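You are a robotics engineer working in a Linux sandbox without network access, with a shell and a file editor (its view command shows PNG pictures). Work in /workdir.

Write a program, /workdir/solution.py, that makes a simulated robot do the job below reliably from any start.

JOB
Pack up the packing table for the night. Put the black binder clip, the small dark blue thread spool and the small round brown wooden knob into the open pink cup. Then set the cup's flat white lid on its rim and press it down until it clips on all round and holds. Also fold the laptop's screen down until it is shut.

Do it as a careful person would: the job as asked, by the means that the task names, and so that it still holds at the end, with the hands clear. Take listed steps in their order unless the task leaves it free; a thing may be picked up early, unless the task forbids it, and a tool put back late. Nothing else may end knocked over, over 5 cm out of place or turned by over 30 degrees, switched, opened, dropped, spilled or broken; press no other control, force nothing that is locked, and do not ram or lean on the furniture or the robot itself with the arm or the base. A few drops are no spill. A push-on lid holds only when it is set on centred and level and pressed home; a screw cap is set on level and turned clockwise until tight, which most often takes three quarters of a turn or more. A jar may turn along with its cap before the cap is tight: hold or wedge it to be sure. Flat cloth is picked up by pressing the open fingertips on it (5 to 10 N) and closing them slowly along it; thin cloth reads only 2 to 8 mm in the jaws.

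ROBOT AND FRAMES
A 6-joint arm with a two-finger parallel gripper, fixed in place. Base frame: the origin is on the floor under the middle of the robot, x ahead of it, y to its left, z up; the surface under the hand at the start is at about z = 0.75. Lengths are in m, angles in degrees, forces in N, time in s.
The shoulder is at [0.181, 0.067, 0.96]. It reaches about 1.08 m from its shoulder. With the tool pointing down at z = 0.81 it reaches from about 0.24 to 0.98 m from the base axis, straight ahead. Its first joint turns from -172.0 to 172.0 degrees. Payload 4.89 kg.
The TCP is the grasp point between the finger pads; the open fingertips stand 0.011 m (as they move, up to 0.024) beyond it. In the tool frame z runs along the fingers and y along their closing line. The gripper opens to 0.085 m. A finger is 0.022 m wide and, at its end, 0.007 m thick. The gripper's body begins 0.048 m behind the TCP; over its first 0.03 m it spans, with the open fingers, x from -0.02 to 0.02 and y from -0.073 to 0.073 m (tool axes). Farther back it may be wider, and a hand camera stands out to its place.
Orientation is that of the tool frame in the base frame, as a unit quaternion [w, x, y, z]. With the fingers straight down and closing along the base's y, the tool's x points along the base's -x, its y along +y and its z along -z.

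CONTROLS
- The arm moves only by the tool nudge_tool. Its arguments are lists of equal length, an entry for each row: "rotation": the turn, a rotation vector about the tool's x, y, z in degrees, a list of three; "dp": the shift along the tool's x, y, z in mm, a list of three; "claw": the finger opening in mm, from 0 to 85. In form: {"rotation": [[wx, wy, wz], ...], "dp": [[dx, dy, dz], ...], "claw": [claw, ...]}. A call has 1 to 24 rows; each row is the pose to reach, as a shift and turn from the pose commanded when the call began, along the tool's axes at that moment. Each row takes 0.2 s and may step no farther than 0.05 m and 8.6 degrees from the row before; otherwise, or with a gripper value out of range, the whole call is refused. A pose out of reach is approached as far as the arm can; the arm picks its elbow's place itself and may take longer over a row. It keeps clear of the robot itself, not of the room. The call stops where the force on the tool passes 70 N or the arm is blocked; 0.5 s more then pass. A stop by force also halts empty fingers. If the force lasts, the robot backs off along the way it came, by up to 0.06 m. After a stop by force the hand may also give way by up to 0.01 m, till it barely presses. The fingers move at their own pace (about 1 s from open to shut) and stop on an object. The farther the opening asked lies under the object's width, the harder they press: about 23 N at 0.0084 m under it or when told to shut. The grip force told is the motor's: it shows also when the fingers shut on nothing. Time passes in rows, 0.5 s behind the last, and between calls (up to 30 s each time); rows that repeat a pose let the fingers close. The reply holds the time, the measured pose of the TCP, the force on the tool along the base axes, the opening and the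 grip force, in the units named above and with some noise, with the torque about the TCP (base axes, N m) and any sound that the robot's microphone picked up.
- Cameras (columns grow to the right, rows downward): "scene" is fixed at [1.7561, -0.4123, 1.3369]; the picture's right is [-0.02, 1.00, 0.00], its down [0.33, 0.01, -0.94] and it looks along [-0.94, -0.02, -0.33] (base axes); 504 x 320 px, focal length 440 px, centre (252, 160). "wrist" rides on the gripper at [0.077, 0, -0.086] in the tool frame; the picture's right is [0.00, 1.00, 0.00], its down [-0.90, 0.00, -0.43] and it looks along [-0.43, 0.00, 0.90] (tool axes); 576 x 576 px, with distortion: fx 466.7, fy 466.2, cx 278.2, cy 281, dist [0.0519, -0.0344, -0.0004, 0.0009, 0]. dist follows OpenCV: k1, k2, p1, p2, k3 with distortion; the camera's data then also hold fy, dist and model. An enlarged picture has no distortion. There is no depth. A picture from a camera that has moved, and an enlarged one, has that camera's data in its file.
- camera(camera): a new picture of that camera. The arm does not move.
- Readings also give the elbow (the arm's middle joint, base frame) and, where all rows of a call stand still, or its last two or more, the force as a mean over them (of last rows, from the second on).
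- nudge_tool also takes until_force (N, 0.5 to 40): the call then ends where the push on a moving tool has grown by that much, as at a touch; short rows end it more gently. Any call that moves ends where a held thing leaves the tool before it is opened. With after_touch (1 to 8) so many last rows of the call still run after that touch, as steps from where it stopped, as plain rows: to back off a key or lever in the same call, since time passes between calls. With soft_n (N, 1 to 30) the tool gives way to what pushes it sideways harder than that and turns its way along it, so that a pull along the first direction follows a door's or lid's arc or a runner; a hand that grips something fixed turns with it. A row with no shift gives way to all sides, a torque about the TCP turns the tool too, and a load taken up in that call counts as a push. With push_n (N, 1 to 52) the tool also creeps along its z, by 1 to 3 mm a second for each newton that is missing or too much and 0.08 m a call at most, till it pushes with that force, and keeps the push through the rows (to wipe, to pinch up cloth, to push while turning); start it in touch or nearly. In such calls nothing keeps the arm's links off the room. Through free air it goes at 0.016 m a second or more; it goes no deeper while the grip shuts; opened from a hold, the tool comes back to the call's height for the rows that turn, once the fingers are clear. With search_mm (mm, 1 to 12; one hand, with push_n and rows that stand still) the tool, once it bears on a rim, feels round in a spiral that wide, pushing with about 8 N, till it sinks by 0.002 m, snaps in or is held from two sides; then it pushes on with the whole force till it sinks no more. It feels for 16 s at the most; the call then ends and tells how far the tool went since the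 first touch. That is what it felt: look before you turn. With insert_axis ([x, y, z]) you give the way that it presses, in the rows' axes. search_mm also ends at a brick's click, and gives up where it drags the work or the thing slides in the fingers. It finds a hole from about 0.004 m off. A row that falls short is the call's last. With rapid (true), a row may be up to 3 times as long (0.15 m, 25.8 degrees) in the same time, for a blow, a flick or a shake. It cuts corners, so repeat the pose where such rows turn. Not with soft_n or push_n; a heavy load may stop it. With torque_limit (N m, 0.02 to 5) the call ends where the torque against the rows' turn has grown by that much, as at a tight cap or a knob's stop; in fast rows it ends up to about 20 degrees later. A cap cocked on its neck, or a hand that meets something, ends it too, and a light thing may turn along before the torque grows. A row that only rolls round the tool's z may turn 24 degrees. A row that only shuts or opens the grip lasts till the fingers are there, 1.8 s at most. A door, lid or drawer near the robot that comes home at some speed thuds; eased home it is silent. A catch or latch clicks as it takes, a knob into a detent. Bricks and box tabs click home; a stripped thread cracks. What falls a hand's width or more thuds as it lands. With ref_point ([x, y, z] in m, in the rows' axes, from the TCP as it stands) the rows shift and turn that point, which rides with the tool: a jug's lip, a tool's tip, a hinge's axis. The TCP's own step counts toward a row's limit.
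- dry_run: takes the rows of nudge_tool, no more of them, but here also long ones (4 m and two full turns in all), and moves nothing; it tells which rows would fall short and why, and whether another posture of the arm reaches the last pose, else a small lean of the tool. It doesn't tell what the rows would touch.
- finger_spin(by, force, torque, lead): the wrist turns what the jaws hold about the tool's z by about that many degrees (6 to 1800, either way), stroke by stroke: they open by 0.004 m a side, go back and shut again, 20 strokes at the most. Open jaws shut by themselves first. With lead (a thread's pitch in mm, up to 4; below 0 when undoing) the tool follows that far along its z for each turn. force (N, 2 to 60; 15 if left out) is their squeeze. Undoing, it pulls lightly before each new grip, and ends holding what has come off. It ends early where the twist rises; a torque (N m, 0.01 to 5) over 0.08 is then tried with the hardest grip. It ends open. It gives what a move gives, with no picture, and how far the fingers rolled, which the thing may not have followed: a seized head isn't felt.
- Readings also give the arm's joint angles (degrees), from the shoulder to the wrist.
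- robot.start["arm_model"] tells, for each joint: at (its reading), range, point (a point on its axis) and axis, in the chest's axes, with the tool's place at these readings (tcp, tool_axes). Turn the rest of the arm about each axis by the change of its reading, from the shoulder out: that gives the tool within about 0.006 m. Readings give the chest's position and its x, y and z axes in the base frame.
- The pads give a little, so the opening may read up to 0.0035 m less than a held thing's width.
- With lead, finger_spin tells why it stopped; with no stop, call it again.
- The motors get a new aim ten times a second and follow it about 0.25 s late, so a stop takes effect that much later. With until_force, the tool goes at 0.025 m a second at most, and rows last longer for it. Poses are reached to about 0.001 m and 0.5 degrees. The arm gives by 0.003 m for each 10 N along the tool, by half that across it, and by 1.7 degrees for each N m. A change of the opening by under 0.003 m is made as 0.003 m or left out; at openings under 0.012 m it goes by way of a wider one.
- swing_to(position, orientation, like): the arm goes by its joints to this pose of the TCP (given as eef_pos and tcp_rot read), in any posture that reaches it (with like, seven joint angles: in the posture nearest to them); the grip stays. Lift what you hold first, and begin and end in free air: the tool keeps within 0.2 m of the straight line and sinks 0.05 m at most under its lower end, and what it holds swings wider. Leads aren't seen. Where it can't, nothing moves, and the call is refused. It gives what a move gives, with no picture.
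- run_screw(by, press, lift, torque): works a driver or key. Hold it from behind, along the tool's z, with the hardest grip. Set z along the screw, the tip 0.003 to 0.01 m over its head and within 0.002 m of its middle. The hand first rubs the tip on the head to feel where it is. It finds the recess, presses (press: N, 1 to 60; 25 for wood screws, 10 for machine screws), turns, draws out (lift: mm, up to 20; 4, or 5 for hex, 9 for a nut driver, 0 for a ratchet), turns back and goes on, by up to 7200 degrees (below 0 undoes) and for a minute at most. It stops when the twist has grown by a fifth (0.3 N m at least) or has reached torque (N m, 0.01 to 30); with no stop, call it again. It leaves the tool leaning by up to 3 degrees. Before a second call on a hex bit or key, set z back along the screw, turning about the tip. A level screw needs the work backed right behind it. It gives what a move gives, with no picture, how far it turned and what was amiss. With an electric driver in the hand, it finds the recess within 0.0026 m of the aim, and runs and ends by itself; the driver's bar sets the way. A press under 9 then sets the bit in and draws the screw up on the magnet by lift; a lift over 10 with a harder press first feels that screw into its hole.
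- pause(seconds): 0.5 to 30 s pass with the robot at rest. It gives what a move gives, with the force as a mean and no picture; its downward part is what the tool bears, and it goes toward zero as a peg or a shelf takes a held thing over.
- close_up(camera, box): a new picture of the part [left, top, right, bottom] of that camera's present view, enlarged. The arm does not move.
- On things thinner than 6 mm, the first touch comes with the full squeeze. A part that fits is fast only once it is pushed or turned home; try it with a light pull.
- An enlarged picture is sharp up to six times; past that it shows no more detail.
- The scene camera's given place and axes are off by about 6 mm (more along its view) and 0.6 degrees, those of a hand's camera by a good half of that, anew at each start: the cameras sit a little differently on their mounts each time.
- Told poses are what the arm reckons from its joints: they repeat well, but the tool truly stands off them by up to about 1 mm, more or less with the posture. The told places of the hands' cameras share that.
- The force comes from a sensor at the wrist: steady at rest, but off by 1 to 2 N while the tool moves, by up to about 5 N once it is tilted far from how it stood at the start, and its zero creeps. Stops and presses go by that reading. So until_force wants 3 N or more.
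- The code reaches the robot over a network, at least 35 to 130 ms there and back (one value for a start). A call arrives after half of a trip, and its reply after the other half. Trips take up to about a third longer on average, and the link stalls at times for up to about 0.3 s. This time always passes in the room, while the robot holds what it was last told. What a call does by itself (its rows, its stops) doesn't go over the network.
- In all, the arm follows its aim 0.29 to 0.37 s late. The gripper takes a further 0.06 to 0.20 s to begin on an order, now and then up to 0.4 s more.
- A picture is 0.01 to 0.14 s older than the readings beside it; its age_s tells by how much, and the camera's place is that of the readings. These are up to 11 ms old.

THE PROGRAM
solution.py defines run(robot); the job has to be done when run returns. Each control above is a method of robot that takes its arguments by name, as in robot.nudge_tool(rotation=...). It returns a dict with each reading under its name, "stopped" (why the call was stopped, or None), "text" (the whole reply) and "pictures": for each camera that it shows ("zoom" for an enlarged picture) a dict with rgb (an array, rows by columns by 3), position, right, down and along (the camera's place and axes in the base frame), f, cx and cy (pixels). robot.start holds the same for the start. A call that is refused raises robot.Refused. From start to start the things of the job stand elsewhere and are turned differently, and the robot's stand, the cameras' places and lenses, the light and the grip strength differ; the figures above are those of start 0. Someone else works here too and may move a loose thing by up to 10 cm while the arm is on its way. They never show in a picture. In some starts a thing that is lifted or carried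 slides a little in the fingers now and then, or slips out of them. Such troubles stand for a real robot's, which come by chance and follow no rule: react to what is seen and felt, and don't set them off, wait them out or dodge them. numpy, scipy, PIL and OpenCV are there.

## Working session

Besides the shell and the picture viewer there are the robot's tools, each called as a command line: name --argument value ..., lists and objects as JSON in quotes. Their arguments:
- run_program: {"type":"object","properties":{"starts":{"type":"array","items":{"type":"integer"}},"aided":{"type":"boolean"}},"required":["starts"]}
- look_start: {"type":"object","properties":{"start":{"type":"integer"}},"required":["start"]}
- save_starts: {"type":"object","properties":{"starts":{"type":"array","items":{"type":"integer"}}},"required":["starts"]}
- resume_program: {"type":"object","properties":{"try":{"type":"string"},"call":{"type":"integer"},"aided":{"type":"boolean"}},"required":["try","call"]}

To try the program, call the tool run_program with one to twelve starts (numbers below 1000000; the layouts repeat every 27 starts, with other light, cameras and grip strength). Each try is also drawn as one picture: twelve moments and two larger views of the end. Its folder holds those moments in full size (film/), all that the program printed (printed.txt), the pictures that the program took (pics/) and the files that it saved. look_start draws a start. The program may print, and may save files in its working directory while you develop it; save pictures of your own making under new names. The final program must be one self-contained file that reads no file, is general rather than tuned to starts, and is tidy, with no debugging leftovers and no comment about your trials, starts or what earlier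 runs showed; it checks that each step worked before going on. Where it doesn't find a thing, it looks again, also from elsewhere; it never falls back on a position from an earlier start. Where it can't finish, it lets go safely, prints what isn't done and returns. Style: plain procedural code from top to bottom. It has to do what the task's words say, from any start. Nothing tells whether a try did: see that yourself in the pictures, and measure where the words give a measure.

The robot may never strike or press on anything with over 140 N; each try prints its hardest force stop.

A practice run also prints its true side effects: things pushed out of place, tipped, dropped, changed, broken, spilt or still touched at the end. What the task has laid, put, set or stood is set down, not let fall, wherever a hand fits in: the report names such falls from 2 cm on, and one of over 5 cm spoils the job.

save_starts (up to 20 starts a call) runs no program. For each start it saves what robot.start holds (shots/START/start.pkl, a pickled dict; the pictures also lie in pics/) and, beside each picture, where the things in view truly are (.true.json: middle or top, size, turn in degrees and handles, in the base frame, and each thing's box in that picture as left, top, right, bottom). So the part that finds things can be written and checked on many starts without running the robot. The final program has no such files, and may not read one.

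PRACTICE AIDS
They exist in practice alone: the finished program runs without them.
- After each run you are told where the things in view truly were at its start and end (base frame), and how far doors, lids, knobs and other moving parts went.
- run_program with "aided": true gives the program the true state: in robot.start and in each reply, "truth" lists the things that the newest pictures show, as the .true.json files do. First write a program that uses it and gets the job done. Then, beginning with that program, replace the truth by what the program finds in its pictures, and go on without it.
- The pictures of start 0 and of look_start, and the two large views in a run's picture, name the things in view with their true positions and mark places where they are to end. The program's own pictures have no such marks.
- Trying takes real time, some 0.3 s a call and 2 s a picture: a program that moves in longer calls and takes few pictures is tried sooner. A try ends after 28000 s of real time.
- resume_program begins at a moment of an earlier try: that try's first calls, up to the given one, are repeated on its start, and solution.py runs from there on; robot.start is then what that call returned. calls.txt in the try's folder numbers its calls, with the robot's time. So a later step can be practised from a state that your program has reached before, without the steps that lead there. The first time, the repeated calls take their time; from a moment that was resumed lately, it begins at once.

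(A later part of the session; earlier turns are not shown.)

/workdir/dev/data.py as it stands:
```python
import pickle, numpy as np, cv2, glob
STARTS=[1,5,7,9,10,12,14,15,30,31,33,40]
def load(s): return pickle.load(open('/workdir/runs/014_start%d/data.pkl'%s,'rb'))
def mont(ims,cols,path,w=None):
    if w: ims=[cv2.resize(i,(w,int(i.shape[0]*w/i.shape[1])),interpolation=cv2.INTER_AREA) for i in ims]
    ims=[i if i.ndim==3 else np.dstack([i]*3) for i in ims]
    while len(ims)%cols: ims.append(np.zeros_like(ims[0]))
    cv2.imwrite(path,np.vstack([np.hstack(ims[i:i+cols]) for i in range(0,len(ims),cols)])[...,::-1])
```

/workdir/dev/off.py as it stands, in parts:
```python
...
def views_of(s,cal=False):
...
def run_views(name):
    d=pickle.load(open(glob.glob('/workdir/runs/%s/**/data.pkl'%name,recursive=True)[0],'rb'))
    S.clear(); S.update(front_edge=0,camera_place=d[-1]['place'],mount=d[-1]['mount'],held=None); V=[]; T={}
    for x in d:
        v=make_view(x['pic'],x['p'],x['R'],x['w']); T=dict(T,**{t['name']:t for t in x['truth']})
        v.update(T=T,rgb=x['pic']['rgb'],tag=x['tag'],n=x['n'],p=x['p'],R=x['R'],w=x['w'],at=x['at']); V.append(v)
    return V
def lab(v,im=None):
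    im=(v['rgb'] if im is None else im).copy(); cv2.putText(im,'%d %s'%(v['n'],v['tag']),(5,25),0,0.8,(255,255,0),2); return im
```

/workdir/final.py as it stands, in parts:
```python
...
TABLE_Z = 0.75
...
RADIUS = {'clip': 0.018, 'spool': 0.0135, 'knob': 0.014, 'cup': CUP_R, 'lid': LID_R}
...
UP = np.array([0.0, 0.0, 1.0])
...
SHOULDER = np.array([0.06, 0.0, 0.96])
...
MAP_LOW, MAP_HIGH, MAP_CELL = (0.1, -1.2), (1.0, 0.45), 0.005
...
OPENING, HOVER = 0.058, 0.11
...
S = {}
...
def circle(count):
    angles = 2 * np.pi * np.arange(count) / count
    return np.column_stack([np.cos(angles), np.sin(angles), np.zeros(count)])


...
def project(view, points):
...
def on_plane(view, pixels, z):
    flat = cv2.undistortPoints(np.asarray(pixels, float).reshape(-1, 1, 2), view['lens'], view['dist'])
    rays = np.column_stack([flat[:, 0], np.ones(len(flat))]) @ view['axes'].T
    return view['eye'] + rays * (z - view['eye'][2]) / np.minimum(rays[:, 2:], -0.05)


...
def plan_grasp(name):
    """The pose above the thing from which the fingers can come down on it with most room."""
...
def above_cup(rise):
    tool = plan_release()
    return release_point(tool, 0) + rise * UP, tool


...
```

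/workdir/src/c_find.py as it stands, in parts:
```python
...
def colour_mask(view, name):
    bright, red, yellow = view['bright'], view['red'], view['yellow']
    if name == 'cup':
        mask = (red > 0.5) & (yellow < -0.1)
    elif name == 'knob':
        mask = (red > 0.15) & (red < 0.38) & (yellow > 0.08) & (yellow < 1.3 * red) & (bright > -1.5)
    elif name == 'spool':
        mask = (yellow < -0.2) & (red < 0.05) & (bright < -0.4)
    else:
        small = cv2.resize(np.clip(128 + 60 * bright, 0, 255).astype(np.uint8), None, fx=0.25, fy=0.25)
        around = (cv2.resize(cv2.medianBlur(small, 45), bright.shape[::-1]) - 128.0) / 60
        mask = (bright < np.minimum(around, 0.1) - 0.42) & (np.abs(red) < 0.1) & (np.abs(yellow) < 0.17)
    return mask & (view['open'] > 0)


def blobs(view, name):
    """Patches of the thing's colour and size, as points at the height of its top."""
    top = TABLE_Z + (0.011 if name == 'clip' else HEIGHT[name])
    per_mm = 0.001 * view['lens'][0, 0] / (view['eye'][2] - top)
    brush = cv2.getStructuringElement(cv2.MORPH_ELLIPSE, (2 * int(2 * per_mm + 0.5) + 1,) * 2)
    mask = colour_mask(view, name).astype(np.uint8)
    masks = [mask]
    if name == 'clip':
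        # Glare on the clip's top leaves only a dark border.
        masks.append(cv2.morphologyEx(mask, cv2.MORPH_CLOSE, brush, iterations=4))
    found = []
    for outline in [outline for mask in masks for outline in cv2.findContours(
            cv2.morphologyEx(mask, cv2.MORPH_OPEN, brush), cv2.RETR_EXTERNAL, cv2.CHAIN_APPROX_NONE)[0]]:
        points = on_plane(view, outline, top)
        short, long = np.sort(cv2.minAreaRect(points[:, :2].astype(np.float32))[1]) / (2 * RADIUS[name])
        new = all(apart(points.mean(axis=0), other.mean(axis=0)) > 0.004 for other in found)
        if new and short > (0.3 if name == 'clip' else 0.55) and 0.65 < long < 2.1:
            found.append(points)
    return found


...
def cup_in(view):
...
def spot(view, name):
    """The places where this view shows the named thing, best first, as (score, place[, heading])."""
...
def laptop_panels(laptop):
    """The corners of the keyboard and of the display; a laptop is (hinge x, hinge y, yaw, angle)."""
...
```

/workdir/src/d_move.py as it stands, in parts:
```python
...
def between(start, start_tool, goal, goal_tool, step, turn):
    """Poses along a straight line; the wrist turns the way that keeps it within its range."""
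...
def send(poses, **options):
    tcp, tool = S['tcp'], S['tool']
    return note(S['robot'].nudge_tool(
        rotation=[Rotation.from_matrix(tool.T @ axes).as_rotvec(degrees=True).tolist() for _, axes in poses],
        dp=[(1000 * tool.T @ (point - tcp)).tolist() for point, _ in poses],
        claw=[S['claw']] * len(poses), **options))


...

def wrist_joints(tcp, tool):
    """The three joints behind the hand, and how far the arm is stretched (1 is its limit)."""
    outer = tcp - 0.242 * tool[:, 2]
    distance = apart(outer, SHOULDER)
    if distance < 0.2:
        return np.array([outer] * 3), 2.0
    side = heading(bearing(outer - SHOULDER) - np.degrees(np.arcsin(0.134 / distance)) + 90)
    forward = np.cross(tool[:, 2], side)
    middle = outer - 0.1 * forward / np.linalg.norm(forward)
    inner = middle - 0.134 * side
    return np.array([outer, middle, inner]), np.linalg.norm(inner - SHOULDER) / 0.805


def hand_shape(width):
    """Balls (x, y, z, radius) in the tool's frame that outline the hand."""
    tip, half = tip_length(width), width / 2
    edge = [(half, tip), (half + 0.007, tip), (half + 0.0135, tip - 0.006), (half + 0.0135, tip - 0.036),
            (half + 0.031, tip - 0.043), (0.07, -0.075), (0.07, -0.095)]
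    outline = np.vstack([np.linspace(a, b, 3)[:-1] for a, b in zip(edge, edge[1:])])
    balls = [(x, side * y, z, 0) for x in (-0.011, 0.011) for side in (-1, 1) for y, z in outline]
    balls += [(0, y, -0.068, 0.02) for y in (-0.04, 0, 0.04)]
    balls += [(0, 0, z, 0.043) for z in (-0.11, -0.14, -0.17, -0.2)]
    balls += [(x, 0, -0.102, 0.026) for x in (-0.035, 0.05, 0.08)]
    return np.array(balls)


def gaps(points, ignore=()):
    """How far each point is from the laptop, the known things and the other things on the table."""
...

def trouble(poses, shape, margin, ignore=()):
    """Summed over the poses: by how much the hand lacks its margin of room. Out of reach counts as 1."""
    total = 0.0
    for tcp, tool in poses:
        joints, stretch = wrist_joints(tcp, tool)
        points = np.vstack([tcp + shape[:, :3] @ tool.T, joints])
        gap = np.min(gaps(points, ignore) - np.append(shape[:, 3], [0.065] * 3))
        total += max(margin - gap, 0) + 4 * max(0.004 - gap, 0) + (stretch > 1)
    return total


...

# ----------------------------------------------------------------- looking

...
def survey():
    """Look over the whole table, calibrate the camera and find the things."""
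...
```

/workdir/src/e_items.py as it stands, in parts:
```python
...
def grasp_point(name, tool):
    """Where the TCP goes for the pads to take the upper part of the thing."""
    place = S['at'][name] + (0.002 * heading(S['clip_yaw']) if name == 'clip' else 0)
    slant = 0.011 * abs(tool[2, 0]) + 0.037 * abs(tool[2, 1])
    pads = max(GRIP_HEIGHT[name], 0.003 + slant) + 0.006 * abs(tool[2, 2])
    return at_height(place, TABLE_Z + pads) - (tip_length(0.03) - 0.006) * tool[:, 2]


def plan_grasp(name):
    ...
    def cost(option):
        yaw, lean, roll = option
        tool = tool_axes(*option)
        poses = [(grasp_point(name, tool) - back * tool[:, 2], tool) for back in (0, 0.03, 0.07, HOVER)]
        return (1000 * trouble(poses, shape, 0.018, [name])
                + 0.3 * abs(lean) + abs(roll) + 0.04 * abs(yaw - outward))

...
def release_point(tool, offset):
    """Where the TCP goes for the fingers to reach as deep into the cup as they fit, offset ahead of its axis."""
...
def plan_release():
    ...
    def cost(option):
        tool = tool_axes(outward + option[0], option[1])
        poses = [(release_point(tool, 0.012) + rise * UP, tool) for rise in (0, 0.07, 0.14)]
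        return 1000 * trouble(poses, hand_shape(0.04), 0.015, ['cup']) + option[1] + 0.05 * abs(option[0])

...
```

View /workdir/m.png

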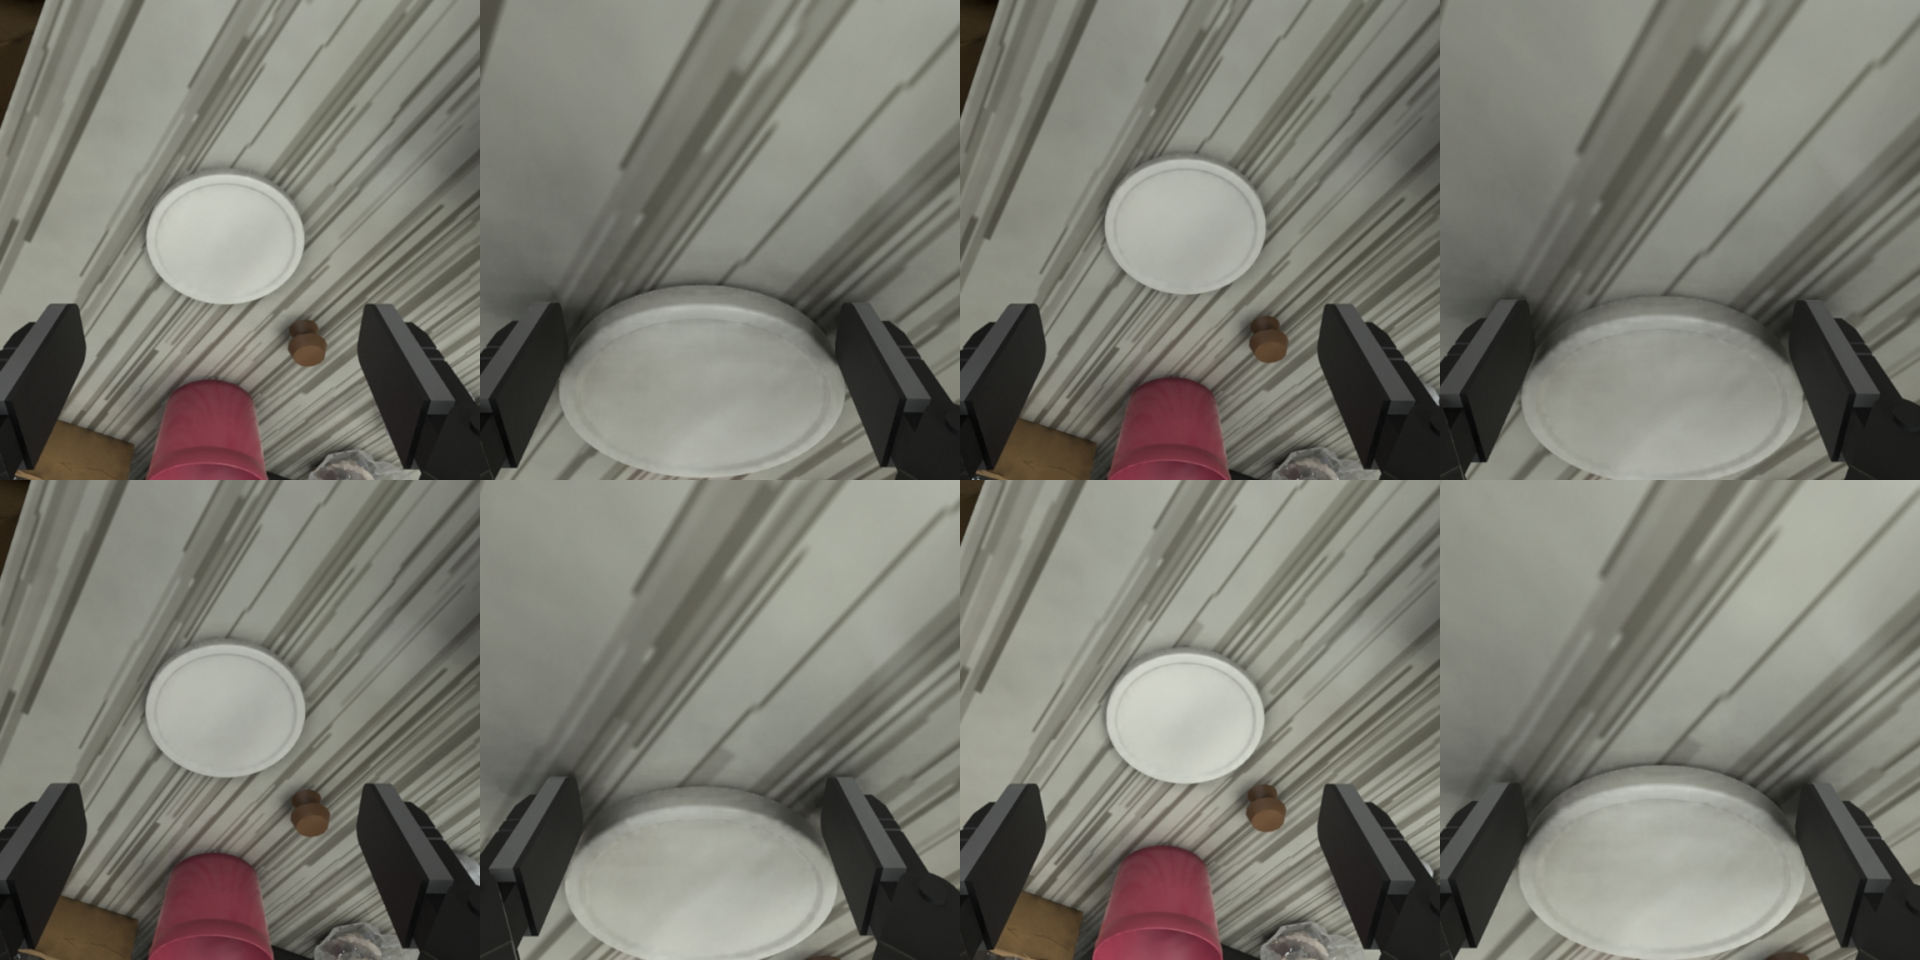

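```bash
cd /workdir && python - <<'E'
import re
p='src/d_move.py'; s=open(p).read()
a=s.index('def wrist_joints'); b=s.index('def hand_shape')
s=s[:a]+'''def wrist_joints(tcps, tool):
    """For each place of the TCP: the three joints behind the hand, and whether the arm reaches there."""
    outer = tcps - 0.242 * tool[:, 2]
    x, y = (outer - SHOULDER)[:, :2].T
    turn = np.arctan2(y, x) - np.arcsin(0.134 / np.maximum(np.hypot(x, y), 0.2))
    side = np.column_stack([-np.sin(turn), np.cos(turn), np.zeros(len(turn))])
    forward = np.cross(tool[:, 2], side)
    middle = outer - 0.1 * forward / np.linalg.norm(forward, axis=1, keepdims=True)
    inner = middle - 0.134 * side
    reached = (np.hypot(x, y) > 0.2) & (np.linalg.norm(inner - SHOULDER, axis=1) < 0.805)
    return np.stack([outer, middle, inner], axis=1), reached


'''+s[b:]
a=s.index('def trouble'); b=s.index('# ----------------------------------------------------------------- looking')
s=s[:a]+'''def trouble(tcps, tool, shape, margin, ignore=()):
    """For each place of the TCP: by how much the hand lacks its margin of room. Out of reach counts as 1."""
    tcps = np.asarray(tcps)
    joints, reached = wrist_joints(tcps, tool)
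    points = np.concatenate([tcps[:, None] + shape[:, :3] @ tool.T, joints], axis=1)
    gap = gaps(points.reshape(-1, 3), ignore).reshape(len(tcps), -1) - np.append(shape[:, 3], [0.065] * 3)
    gap = gap.min(axis=1)
    return np.maximum(margin - gap, 0) + 4 * np.maximum(0.004 - gap, 0) + ~reached


def route(goal, tool, load, ignore):
    """The cheapest way to bend the straight line in x and z; a load is kept low and off the table's edge."""
    start = S['tcp']
    shape = np.vstack([hand_shape(max(S['width'], S['claw'] / 1000)), *load])
    line = between(start, S['tool'], goal, tool, 0.02 if len(load) else 0.033, 8)
    line = [(start, S['tool'])] * 10 + line + [(goal, tool)] * 10
    bends = 0.02 * np.array([(x, 0, z) for x in range(-12, 5) for z in range(-6, 13)])
    changes = bends[:, None] - bends
    straight = np.linalg.norm(bends, axis=1).argmin()
    total, sources = np.where(np.arange(len(bends)) == straight, 0, np.inf), []
    for (before, _), (point, axes) in zip(line, line[1:]):
        places = point + bends
        rate = 1 + (25 * (places[:, 2] - TABLE_Z) + 40 * np.maximum(S['front_edge'] + 0.09 - places[:, 0], 0)
                    if len(load) else 0) + 1000 * trouble(places, axes, shape, 0.025, ignore)
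        rate[places[:, 2] < min(start[2], goal[2]) - 0.001] = np.inf
        costs = total + rate[:, None] * (np.linalg.norm(changes + point - before, axis=2) + 0.005)
        costs[np.abs(changes).max(axis=2) > 0.03] = np.inf
        sources.append(costs.argmin(axis=1))
        total = costs.min(axis=1)
    picks = [straight]
    for source in sources[::-1]:
        picks.insert(0, source[picks[0]])
    points = np.array([point for point, _ in line]) + bends[picks]
    points[1:-1] = (points[:-2] + 2 * points[1:-1] + points[2:]) / 4
    return [(points[k], line[k][1]) for k in range(1, len(line))
            if np.linalg.norm(points[k] - points[k - 1]) > 1e-6 or line[k][1] is not line[k - 1][1]]


def travel(goal, tool, load=(), ignore=()):
    """Go round or over what stands in the way, with a load that is given as balls."""
    poses = route(goal, tool, load, ignore)
    for first in range(0, len(poses), 24):
        stopped = send(poses[first:first + 24])
        if stopped:
            return stopped
    return None


'''+s[b:]
open(p,'w').write(s)

p='src/c_find.py'; s=open(p).read()
s=s.replace("if new and short > (0.3 if name == 'clip' else 0.55) and 0.65 < long < 2.1:","if new and short > (0.3 if name in ('clip', 'cup') else 0.55) and 0.6 < long < 2.1:")
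open(p,'w').write(s)

p='src/e_items.py'; s=open(p).read()
s=s.replace('''        poses = [(grasp_point(name, tool) - back * tool[:, 2], tool) for back in (0, 0.03, 0.07, HOVER)]
        return (1000 * trouble(poses, shape, 0.018, [name])''','''        way = grasp_point(name, tool) - np.outer([0, 0.03, 0.07, HOVER], tool[:, 2])
        return (1000 * trouble(way, tool, shape, 0.018, [name]).sum()''')
s=s.replace('''        poses = [(release_point(tool, 0.012) + rise * UP, tool) for rise in (0, 0.07, 0.14)]
        return 1000 * trouble(poses, hand_shape(0.04), 0.015, ['cup']) + option[1] + 0.05 * abs(option[0])''','''        way = release_point(tool, 0.012) + np.outer([0, 0.07, 0.14], UP)
        return 1000 * trouble(way, tool, hand_shape(0.04), 0.015, ['cup']).sum() + option[1] + 0.05 * abs(option[0])''')
open(p,'w').write(s)
E
cat dev/t11.py; cat runs/015_start12/printed.txt
```

```text
from off import *
import off
ims=[]
for s in STARTS:
    V=views_of(s,True); it=iter(V[:8]); off.look_from=lambda *a: next(it)
    S.update(at={},laptop=None,room=np.ones((1,1))); t=time.time(); survey(); t1=time.time()-t
    line=''
    for n in ('clip','spool','knob'):
        if n not in S['at']: line+=' %s MISSING'%n; continue
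        t=time.time(); p,R=plan_grasp(n); a=np.round(Rotation.from_matrix(R@np.diag([-1.,1,-1])).as_euler('ZYX',degrees=True)*[1,-1,1])
        g=grasp_point(n,R); sh=hand_shape(OPENING)
        line+=' %s e%.1f %s gap %.0f'%(n,1000*apart(S['at'][n],true_pos(V[7],n)),a,1000*np.min(gaps(g+sh[:,:3]@R.T,[n])-sh[:,3]))
    R=plan_release()
    print(s,'%.1f %.1f'%(t1,time.time()-t),line,np.round(Rotation.from_matrix(R@np.diag([-1.,1,-1])).as_euler('ZYX',degrees=True)*[1,-1,1]),S['front_edge']-S['laptop'][0])
    im=np.clip(128+S['room']*1500,0,255).astype(np.uint8); im[S['room']<0]=0; im=np.dstack([im]*3)
    for n,p in S['at'].items(): cv2.circle(im,tuple(((p[:2]-MAP_LOW)/MAP_CELL).astype(int)[::-1]),int(RADIUS[n]/MAP_CELL),(255,0,0),-1)
    ims.append(im)
mont(ims,4,'/workdir/m.png')
found clip:15 spool:1 knob:2 cup:1 lid:0 True
  36 pick clip True [-4, 0, 0] w 0.032
  ! 38 put_in_cup stopped in row 6: the held thing left th ['heard: thud'] [0.3204, -0.2351, 0.9388] w 0.0
  38 put_in_cup clip False [-16, 3, 0] w 0.0
  83 search clip False [-46, 0, 0] w 0.0852
  122 search clip False [-70, 0, 0] w 0.0852
clip False
  129 pick spool True [-15, 0, 0] w 0.0264
  139 put_in_cup spool True [-69, 18, 0] w 0.0348
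spool True
  149 pick knob True [-75, 20, 0] w 0.0272
  ! 155 put_in_cup stopped in row 13: the force on the tool  [0.3973, -0.8943, 0.8164] w 0.0272
  158 put_in_cup knob True [-69, 18, 0] w 0.0352
knob True
t 242.9 cpu 16 calls 161 pics 39
```

```bash
cd /workdir && cat > dev/t14.py <<'E'
from off import *
import off, os
ims=[]
def surveyed(s):
    f='/tmp/S%d.pkl'%s
    if os.path.exists(f): S.clear(); S.update(pickle.load(open(f,'rb'))); return
    V=views_of(s,True); it=iter(V[:8]); off.look_from=lambda *a: next(it)
    S.update(at={},laptop=None,room=np.ones((1,1))); survey(); pickle.dump(dict(S),open(f,'wb'))
if __name__=='__main__':
  for s in STARTS:
    surveyed(s)
    im=np.clip(128+S['room']*1500,0,255).astype(np.uint8); im[S['room']<0]=0; im=cv2.resize(np.dstack([im]*3),None,fx=2,fy=2)
    px=lambda p: tuple((2*(np.array(p[:2])-MAP_LOW)/MAP_CELL).astype(int)[::-1].tolist())
    for n,p in S['at'].items(): cv2.circle(im,px(p),int(2*RADIUS[n]/MAP_CELL),(255,0,0),-1)
    for c in laptop_panels(S['laptop']): cv2.polylines(im,[np.array([px(q) for q in c])],True,(0,0,255))
    cv2.line(im,px([S['front_edge'],-1.2]),px([S['front_edge'],.4]),(0,0,0))
    line=''
    for n,col in zip(('clip','spool','knob'),((0,0,0),(0,0,255),(150,70,0))):
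        if n not in S['at']: continue
        p,R=plan_grasp(n); S.update(tcp=grasp_point(n,R)-0.05*R[:,2],tool=R,width=0.03,claw=0); del S['at'][n]
        t=time.time(); P=route(*above_cup(0.075),[(0,0,0.026,0.016)],()); t=time.time()-t
        sh=np.vstack([hand_shape(0.03),(0,0,0.026,0.016)])
        g=min(np.min(gaps(p+sh[:,:3]@R.T)-sh[:,3]) for p,R in P)
        z=[p[2] for p,_ in P]; st=max(np.linalg.norm(a[0]-b[0]) for a,b in zip(P,P[1:]))
        line+=' %s n%d z%.2f/%.2f gap%.0f st%.0f %.1fs|'%(n,len(P),np.median(z),max(z),1000*g,1000*st,t)
        for p,_ in P: cv2.circle(im,px(p),2,col,-1)
    print(s,line); ims.append(im[:300])
  mont(ims,3,'/workdir/m.png')
E
python dev/t14.py
```

```text
1  clip n42 z0.84/0.90 gap21 st31 0.9s| spool n24 z0.84/0.90 gap21 st33 0.5s| knob n20 z0.85/0.90 gap21 st31 0.5s|
5  clip n43 z0.85/0.90 gap18 st31 0.9s| spool n22 z0.86/0.90 gap18 st22 0.6s| knob n17 z0.88/0.90 gap18 st26 0.5s|
7  clip n49 z0.84/0.90 gap18 st26 1.0s| spool n32 z0.84/0.90 gap18 st26 0.8s| knob n15 z0.88/0.90 gap18 st26 0.5s|
9  clip n41 z0.85/0.90 gap18 st35 0.9s| spool n38 z0.85/0.90 gap18 st34 0.8s| knob n21 z0.85/0.90 gap18 st36 0.5s|
10  clip n37 z0.84/0.90 gap20 st35 0.9s| spool n32 z0.83/0.90 gap20 st32 0.7s| knob n15 z0.86/0.90 gap20 st33 0.5s|
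12  clip n44 z0.84/0.90 gap22 st29 1.0s| spool n45 z0.85/0.90 gap23 st31 0.9s| knob n10 z0.89/0.90 gap23 st34 0.4s|
14  clip n49 z0.84/0.90 gap20 st30 1.1s| spool n35 z0.85/0.90 gap20 st26 0.8s| knob n14 z0.89/0.90 gap20 st25 0.5s|
15  clip n45 z0.84/0.90 gap18 st30 1.0s| spool n41 z0.85/0.90 gap18 st31 0.9s| knob n19 z0.85/0.90 gap18 st36 0.5s|
30  clip n47 z0.84/0.90 gap21 st32 1.0s| spool n24 z0.85/0.90 gap21 st37 0.6s| knob n13 z0.88/0.90 gap21 st21 0.5s|
31  clip n38 z0.85/0.88 gap19 st34 0.8s| spool n25 z0.85/0.88 gap18 st32 0.6s| knob n15 z0.89/0.90 gap26 st21 0.5s|
33  spool n41 z0.85/0.90 gap18 st33 0.8s| knob n11 z0.88/0.90 gap18 st33 0.4s|
40  clip n44 z0.84/0.90 gap24 st31 1.0s| spool n39 z0.85/0.90 gap21 st30 0.8s| knob n14 z0.86/0.89 gap24 st29 0.4s|
```

View /workdir/m.png

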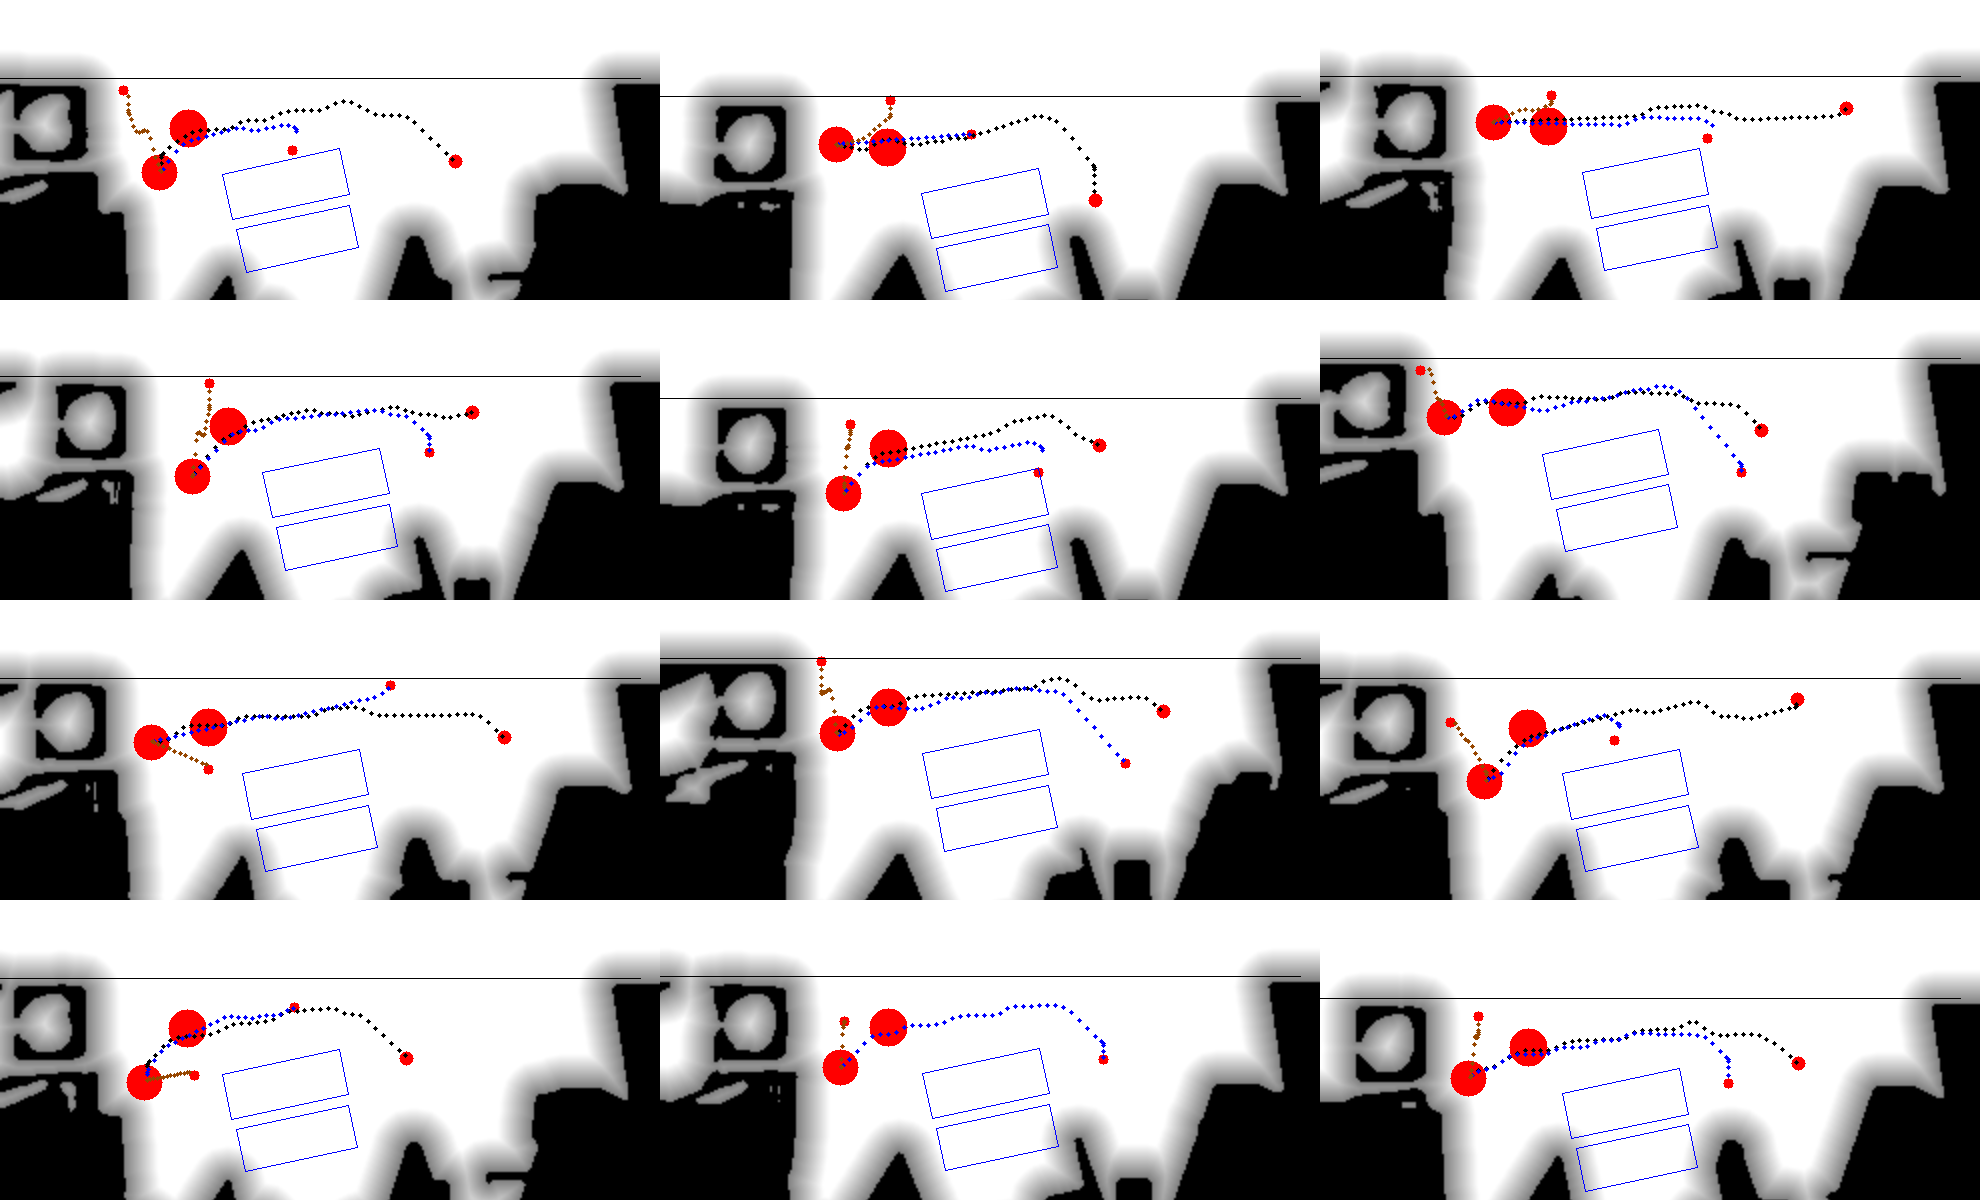

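```bash
cd /workdir && cat > dev/t13.py <<'E'
from off import *
ims=[]
for r in ('015_start1','015_start6','015_start12'):
  V=run_views(r)
  for k,v in enumerate(V):
    if v['tag']=='close_look' and V[k-1]['tag']=='put_in_cup':
        c=cup_in(v)[0][1]; px=project(v,c+0.041*circle(32)); m=cv2.fillConvexPoly(np.zeros((576,576),np.uint8),px.astype(np.int32),1)>0
        b,rd,y=v['bright'],v['red'],v['yellow']
        M=[(b<-1.0)&(np.abs(rd)<0.2)&(np.abs(y)<0.15), (y<-0.2)&(rd<0.1), (rd>0.12)&(rd<0.5)&(y>0.05)]
        M=[cv2.morphologyEx((x&m).astype(np.uint8),cv2.MORPH_OPEN,np.ones((7,7),np.uint8)) for x in M]
        print(r,v['n'],[int(x.sum()) for x in M],m.sum())
        x0,y0=(project(v,c)-120).astype(int)
        ims+= [v['rgb'][y0:y0+240,x0:x0+240],(np.dstack(M)*255).astype(np.uint8)[y0:y0+240,x0:x0+240]]
mont(ims,8,'/workdir/m.png')
V=run_views('015_start12')
mont([lab(v) for v in V if v['tag']=='search'][:3],3,'/workdir/m1.png')
E
python dev/t13.py
```

```text
015_start1 49 [1383, 0, 0] 22250
015_start1 69 [1491, 1938, 0] 22314
015_start1 87 [361, 1507, 2196] 22228
015_start6 88 [1483, 0, 0] 23858
015_start6 221 [1602, 1800, 0] 24021
015_start6 241 [955, 1586, 2086] 23867
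015_start12 142 [0, 1959, 0] 24525
015_start12 161 [0, 546, 2519] 24668
```

View /workdir/m.png

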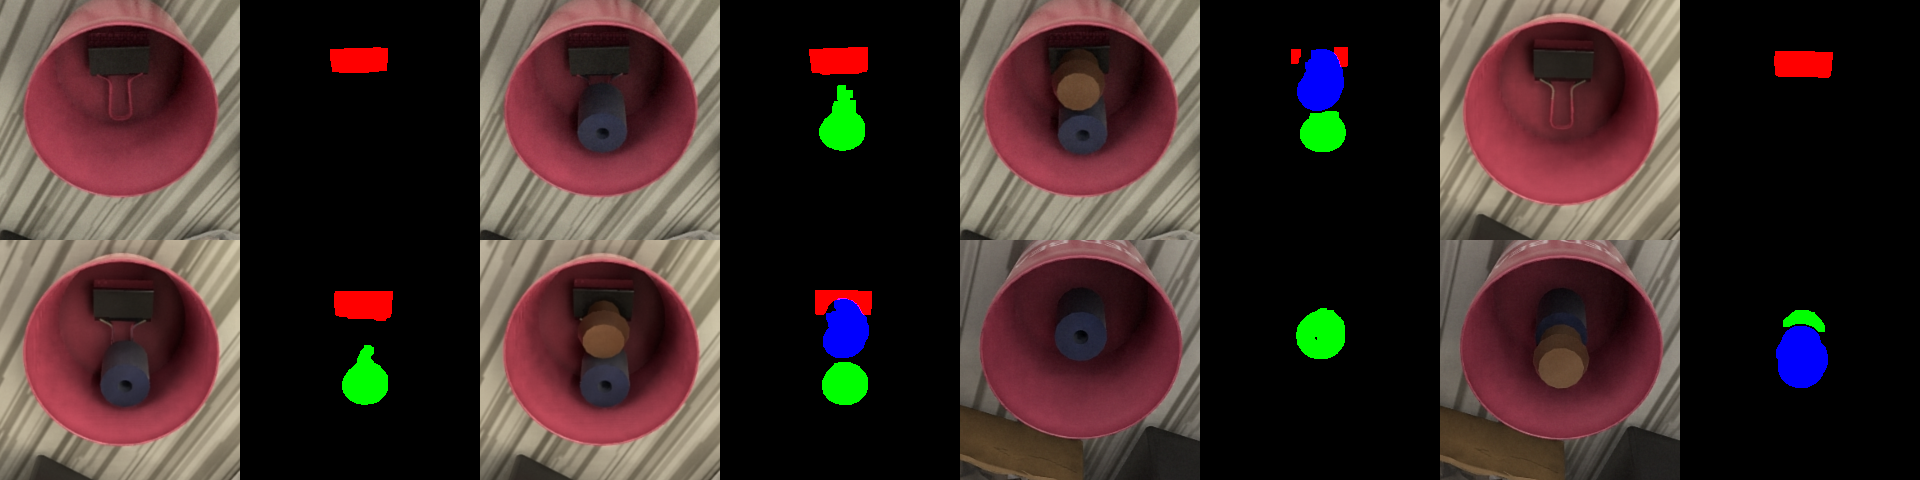

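```bash
cd /workdir && python - <<'E'
p='src/c_find.py'; s=open(p).read()
s=s.replace('''        mask = (bright < np.minimum(around, 0.1) - 0.42) & (np.abs(red) < 0.1) & (np.abs(yellow) < 0.17)
''','''        mask = (bright < np.minimum(around, 0.1) - 0.42) & (np.abs(red) < 0.1) & (np.abs(yellow) < 0.17)
        pixels = np.dstack(np.meshgrid(*map(np.arange, small.shape[::-1]))) * 4
        table = on_plane(view, pixels, TABLE_Z)[:, 0].reshape(small.shape) > S['front_edge'] + 0.004
        mask &= cv2.resize(table.astype(np.uint8), bright.shape[::-1]) > 0
''')
open(p,'w').write(s)
E
cat > dev/t15.py <<'E'
from off import *
import off
V=run_views('015_start12'); it=iter(V[:8]); off.look_from=lambda *a: next(it)
S.update(at={},laptop=None,room=np.ones((1,1))); survey(); print(S['at'],S['front_edge'])
ims=[]
for v in V:
    if v['tag']!='search': continue
    t=v['T']['binder clip']
    r=spot(v,'clip')
    print(v['n'],t['centre'],t['yaw'],[(round(a,2),(1000*b[:2]).round(),c) for a,b,c in r])
    px=project(v,np.array(t['centre'])).astype(int)
    if 50<px[0]<526 and 50<px[1]<526 and len(ims)<12:
        im=v['rgb'].copy(); m=colour_mask(v,'clip'); sl=np.s_[px[1]-50:px[1]+50,px[0]-50:px[0]+50]
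        ims+=[im[sl],(m*255).astype(np.uint8)[sl]]
    if v['n']>83: break
mont(ims,6,'/workdir/m.png',300)
E
python dev/t15.py
```

```text
{'clip': array([ 0.43, -0.09,  0.75]), 'spool': array([ 0.53, -0.15,  0.75]), 'knob': array([ 0.28, -0.95,  0.75]), 'cup': array([ 0.39, -0.89,  0.75]), 'lid': array([ 0.37, -0.73,  0.75])} 0.24500000000000013
42 [0.246, -0.175, 0.775] 125.0 [(np.float32(0.45), array([ 536., -333.]), 12), (np.float32(0.27), array([ 502., -348.]), 272)]
45 [0.246, -0.175, 0.775] 125.0 [(np.float32(0.37), array([ 539., -334.]), 12), (np.float32(0.33), array([ 518., -350.]), 88)]
48 [0.246, -0.175, 0.775] 125.0 [(np.float32(0.44), array([ 596., -332.]), 284), (np.float32(0.33), array([ 482., -576.]), 0)]
51 [0.246, -0.175, 0.775] 125.0 [(np.float32(0.47), array([587.,  75.]), 0), (np.float32(0.44), array([ 664., -314.]), 280), (np.float32(0.35), array([ 739., -136.]), 356)]
54 [0.246, -0.175, 0.775] 125.0 [(np.float32(0.52), array([677., 228.]), 264)]
57 [0.246, -0.175, 0.775] 125.0 [(np.float32(0.4), array([ 551., -434.]), 184), (np.float32(0.33), array([ 479., -574.]), 0), (np.float32(0.32), array([ 524., -338.]), 284)]
60 [0.246, -0.175, 0.775] 125.0 [(np.float32(0.5), array([ 526., -326.]), 260), (np.float32(0.45), array([790.,  64.]), 328)]
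63 [0.246, -0.175, 0.775] 125.0 []
66 [0.246, -0.175, 0.775] 125.0 [(np.float32(0.57), array([667., 248.]), 176), (np.float32(0.42), array([692., 203.]), 92), (np.float32(0.26), array([ 515., -355.]), 352)]
69 [0.246, -0.175, 0.775] 125.0 [(np.float32(0.34), array([ 882., -791.]), 152), (np.float32(0.33), array([ 582., -792.]), 0), (np.float32(0.26), array([ 420., -448.]), 268)]
74 [0.246, -0.175, 0.775] 125.0 [(np.float32(0.56), array([ 669., -592.]), 100), (np.float32(0.44), array([ 770., -802.]), 92), (np.float32(0.35), array([ 581., -800.]), 4), (np.float32(0.33), array([ 488., -604.]), 356)]
78 [0.246, -0.175, 0.775] 125.0 [(np.float32(0.54), array([ 497., -638.]), 12), (np.float32(0.41), array([ 641., -753.]), 312), (np.float32(0.37), array([ 583., -792.]), 340), (np.float32(0.31), array([ 771., -791.]), 92), (np.float32(0.29), array([ 770., -794.]), 348)]
83 [0.246, -0.175, 0.775] 125.0 [(np.float32(0.42), array([ 586., -780.]), 268), (np.float32(0.41), array([ 475., -609.]), 268), (np.float32(0.39), array([ 579., -805.]), 32), (np.float32(0.38), array([ 518., -625.]), 60)]
86 [0.246, -0.175, 0.775] 125.0 [(np.float32(0.53), array([ 532., -325.]), 84)]
```

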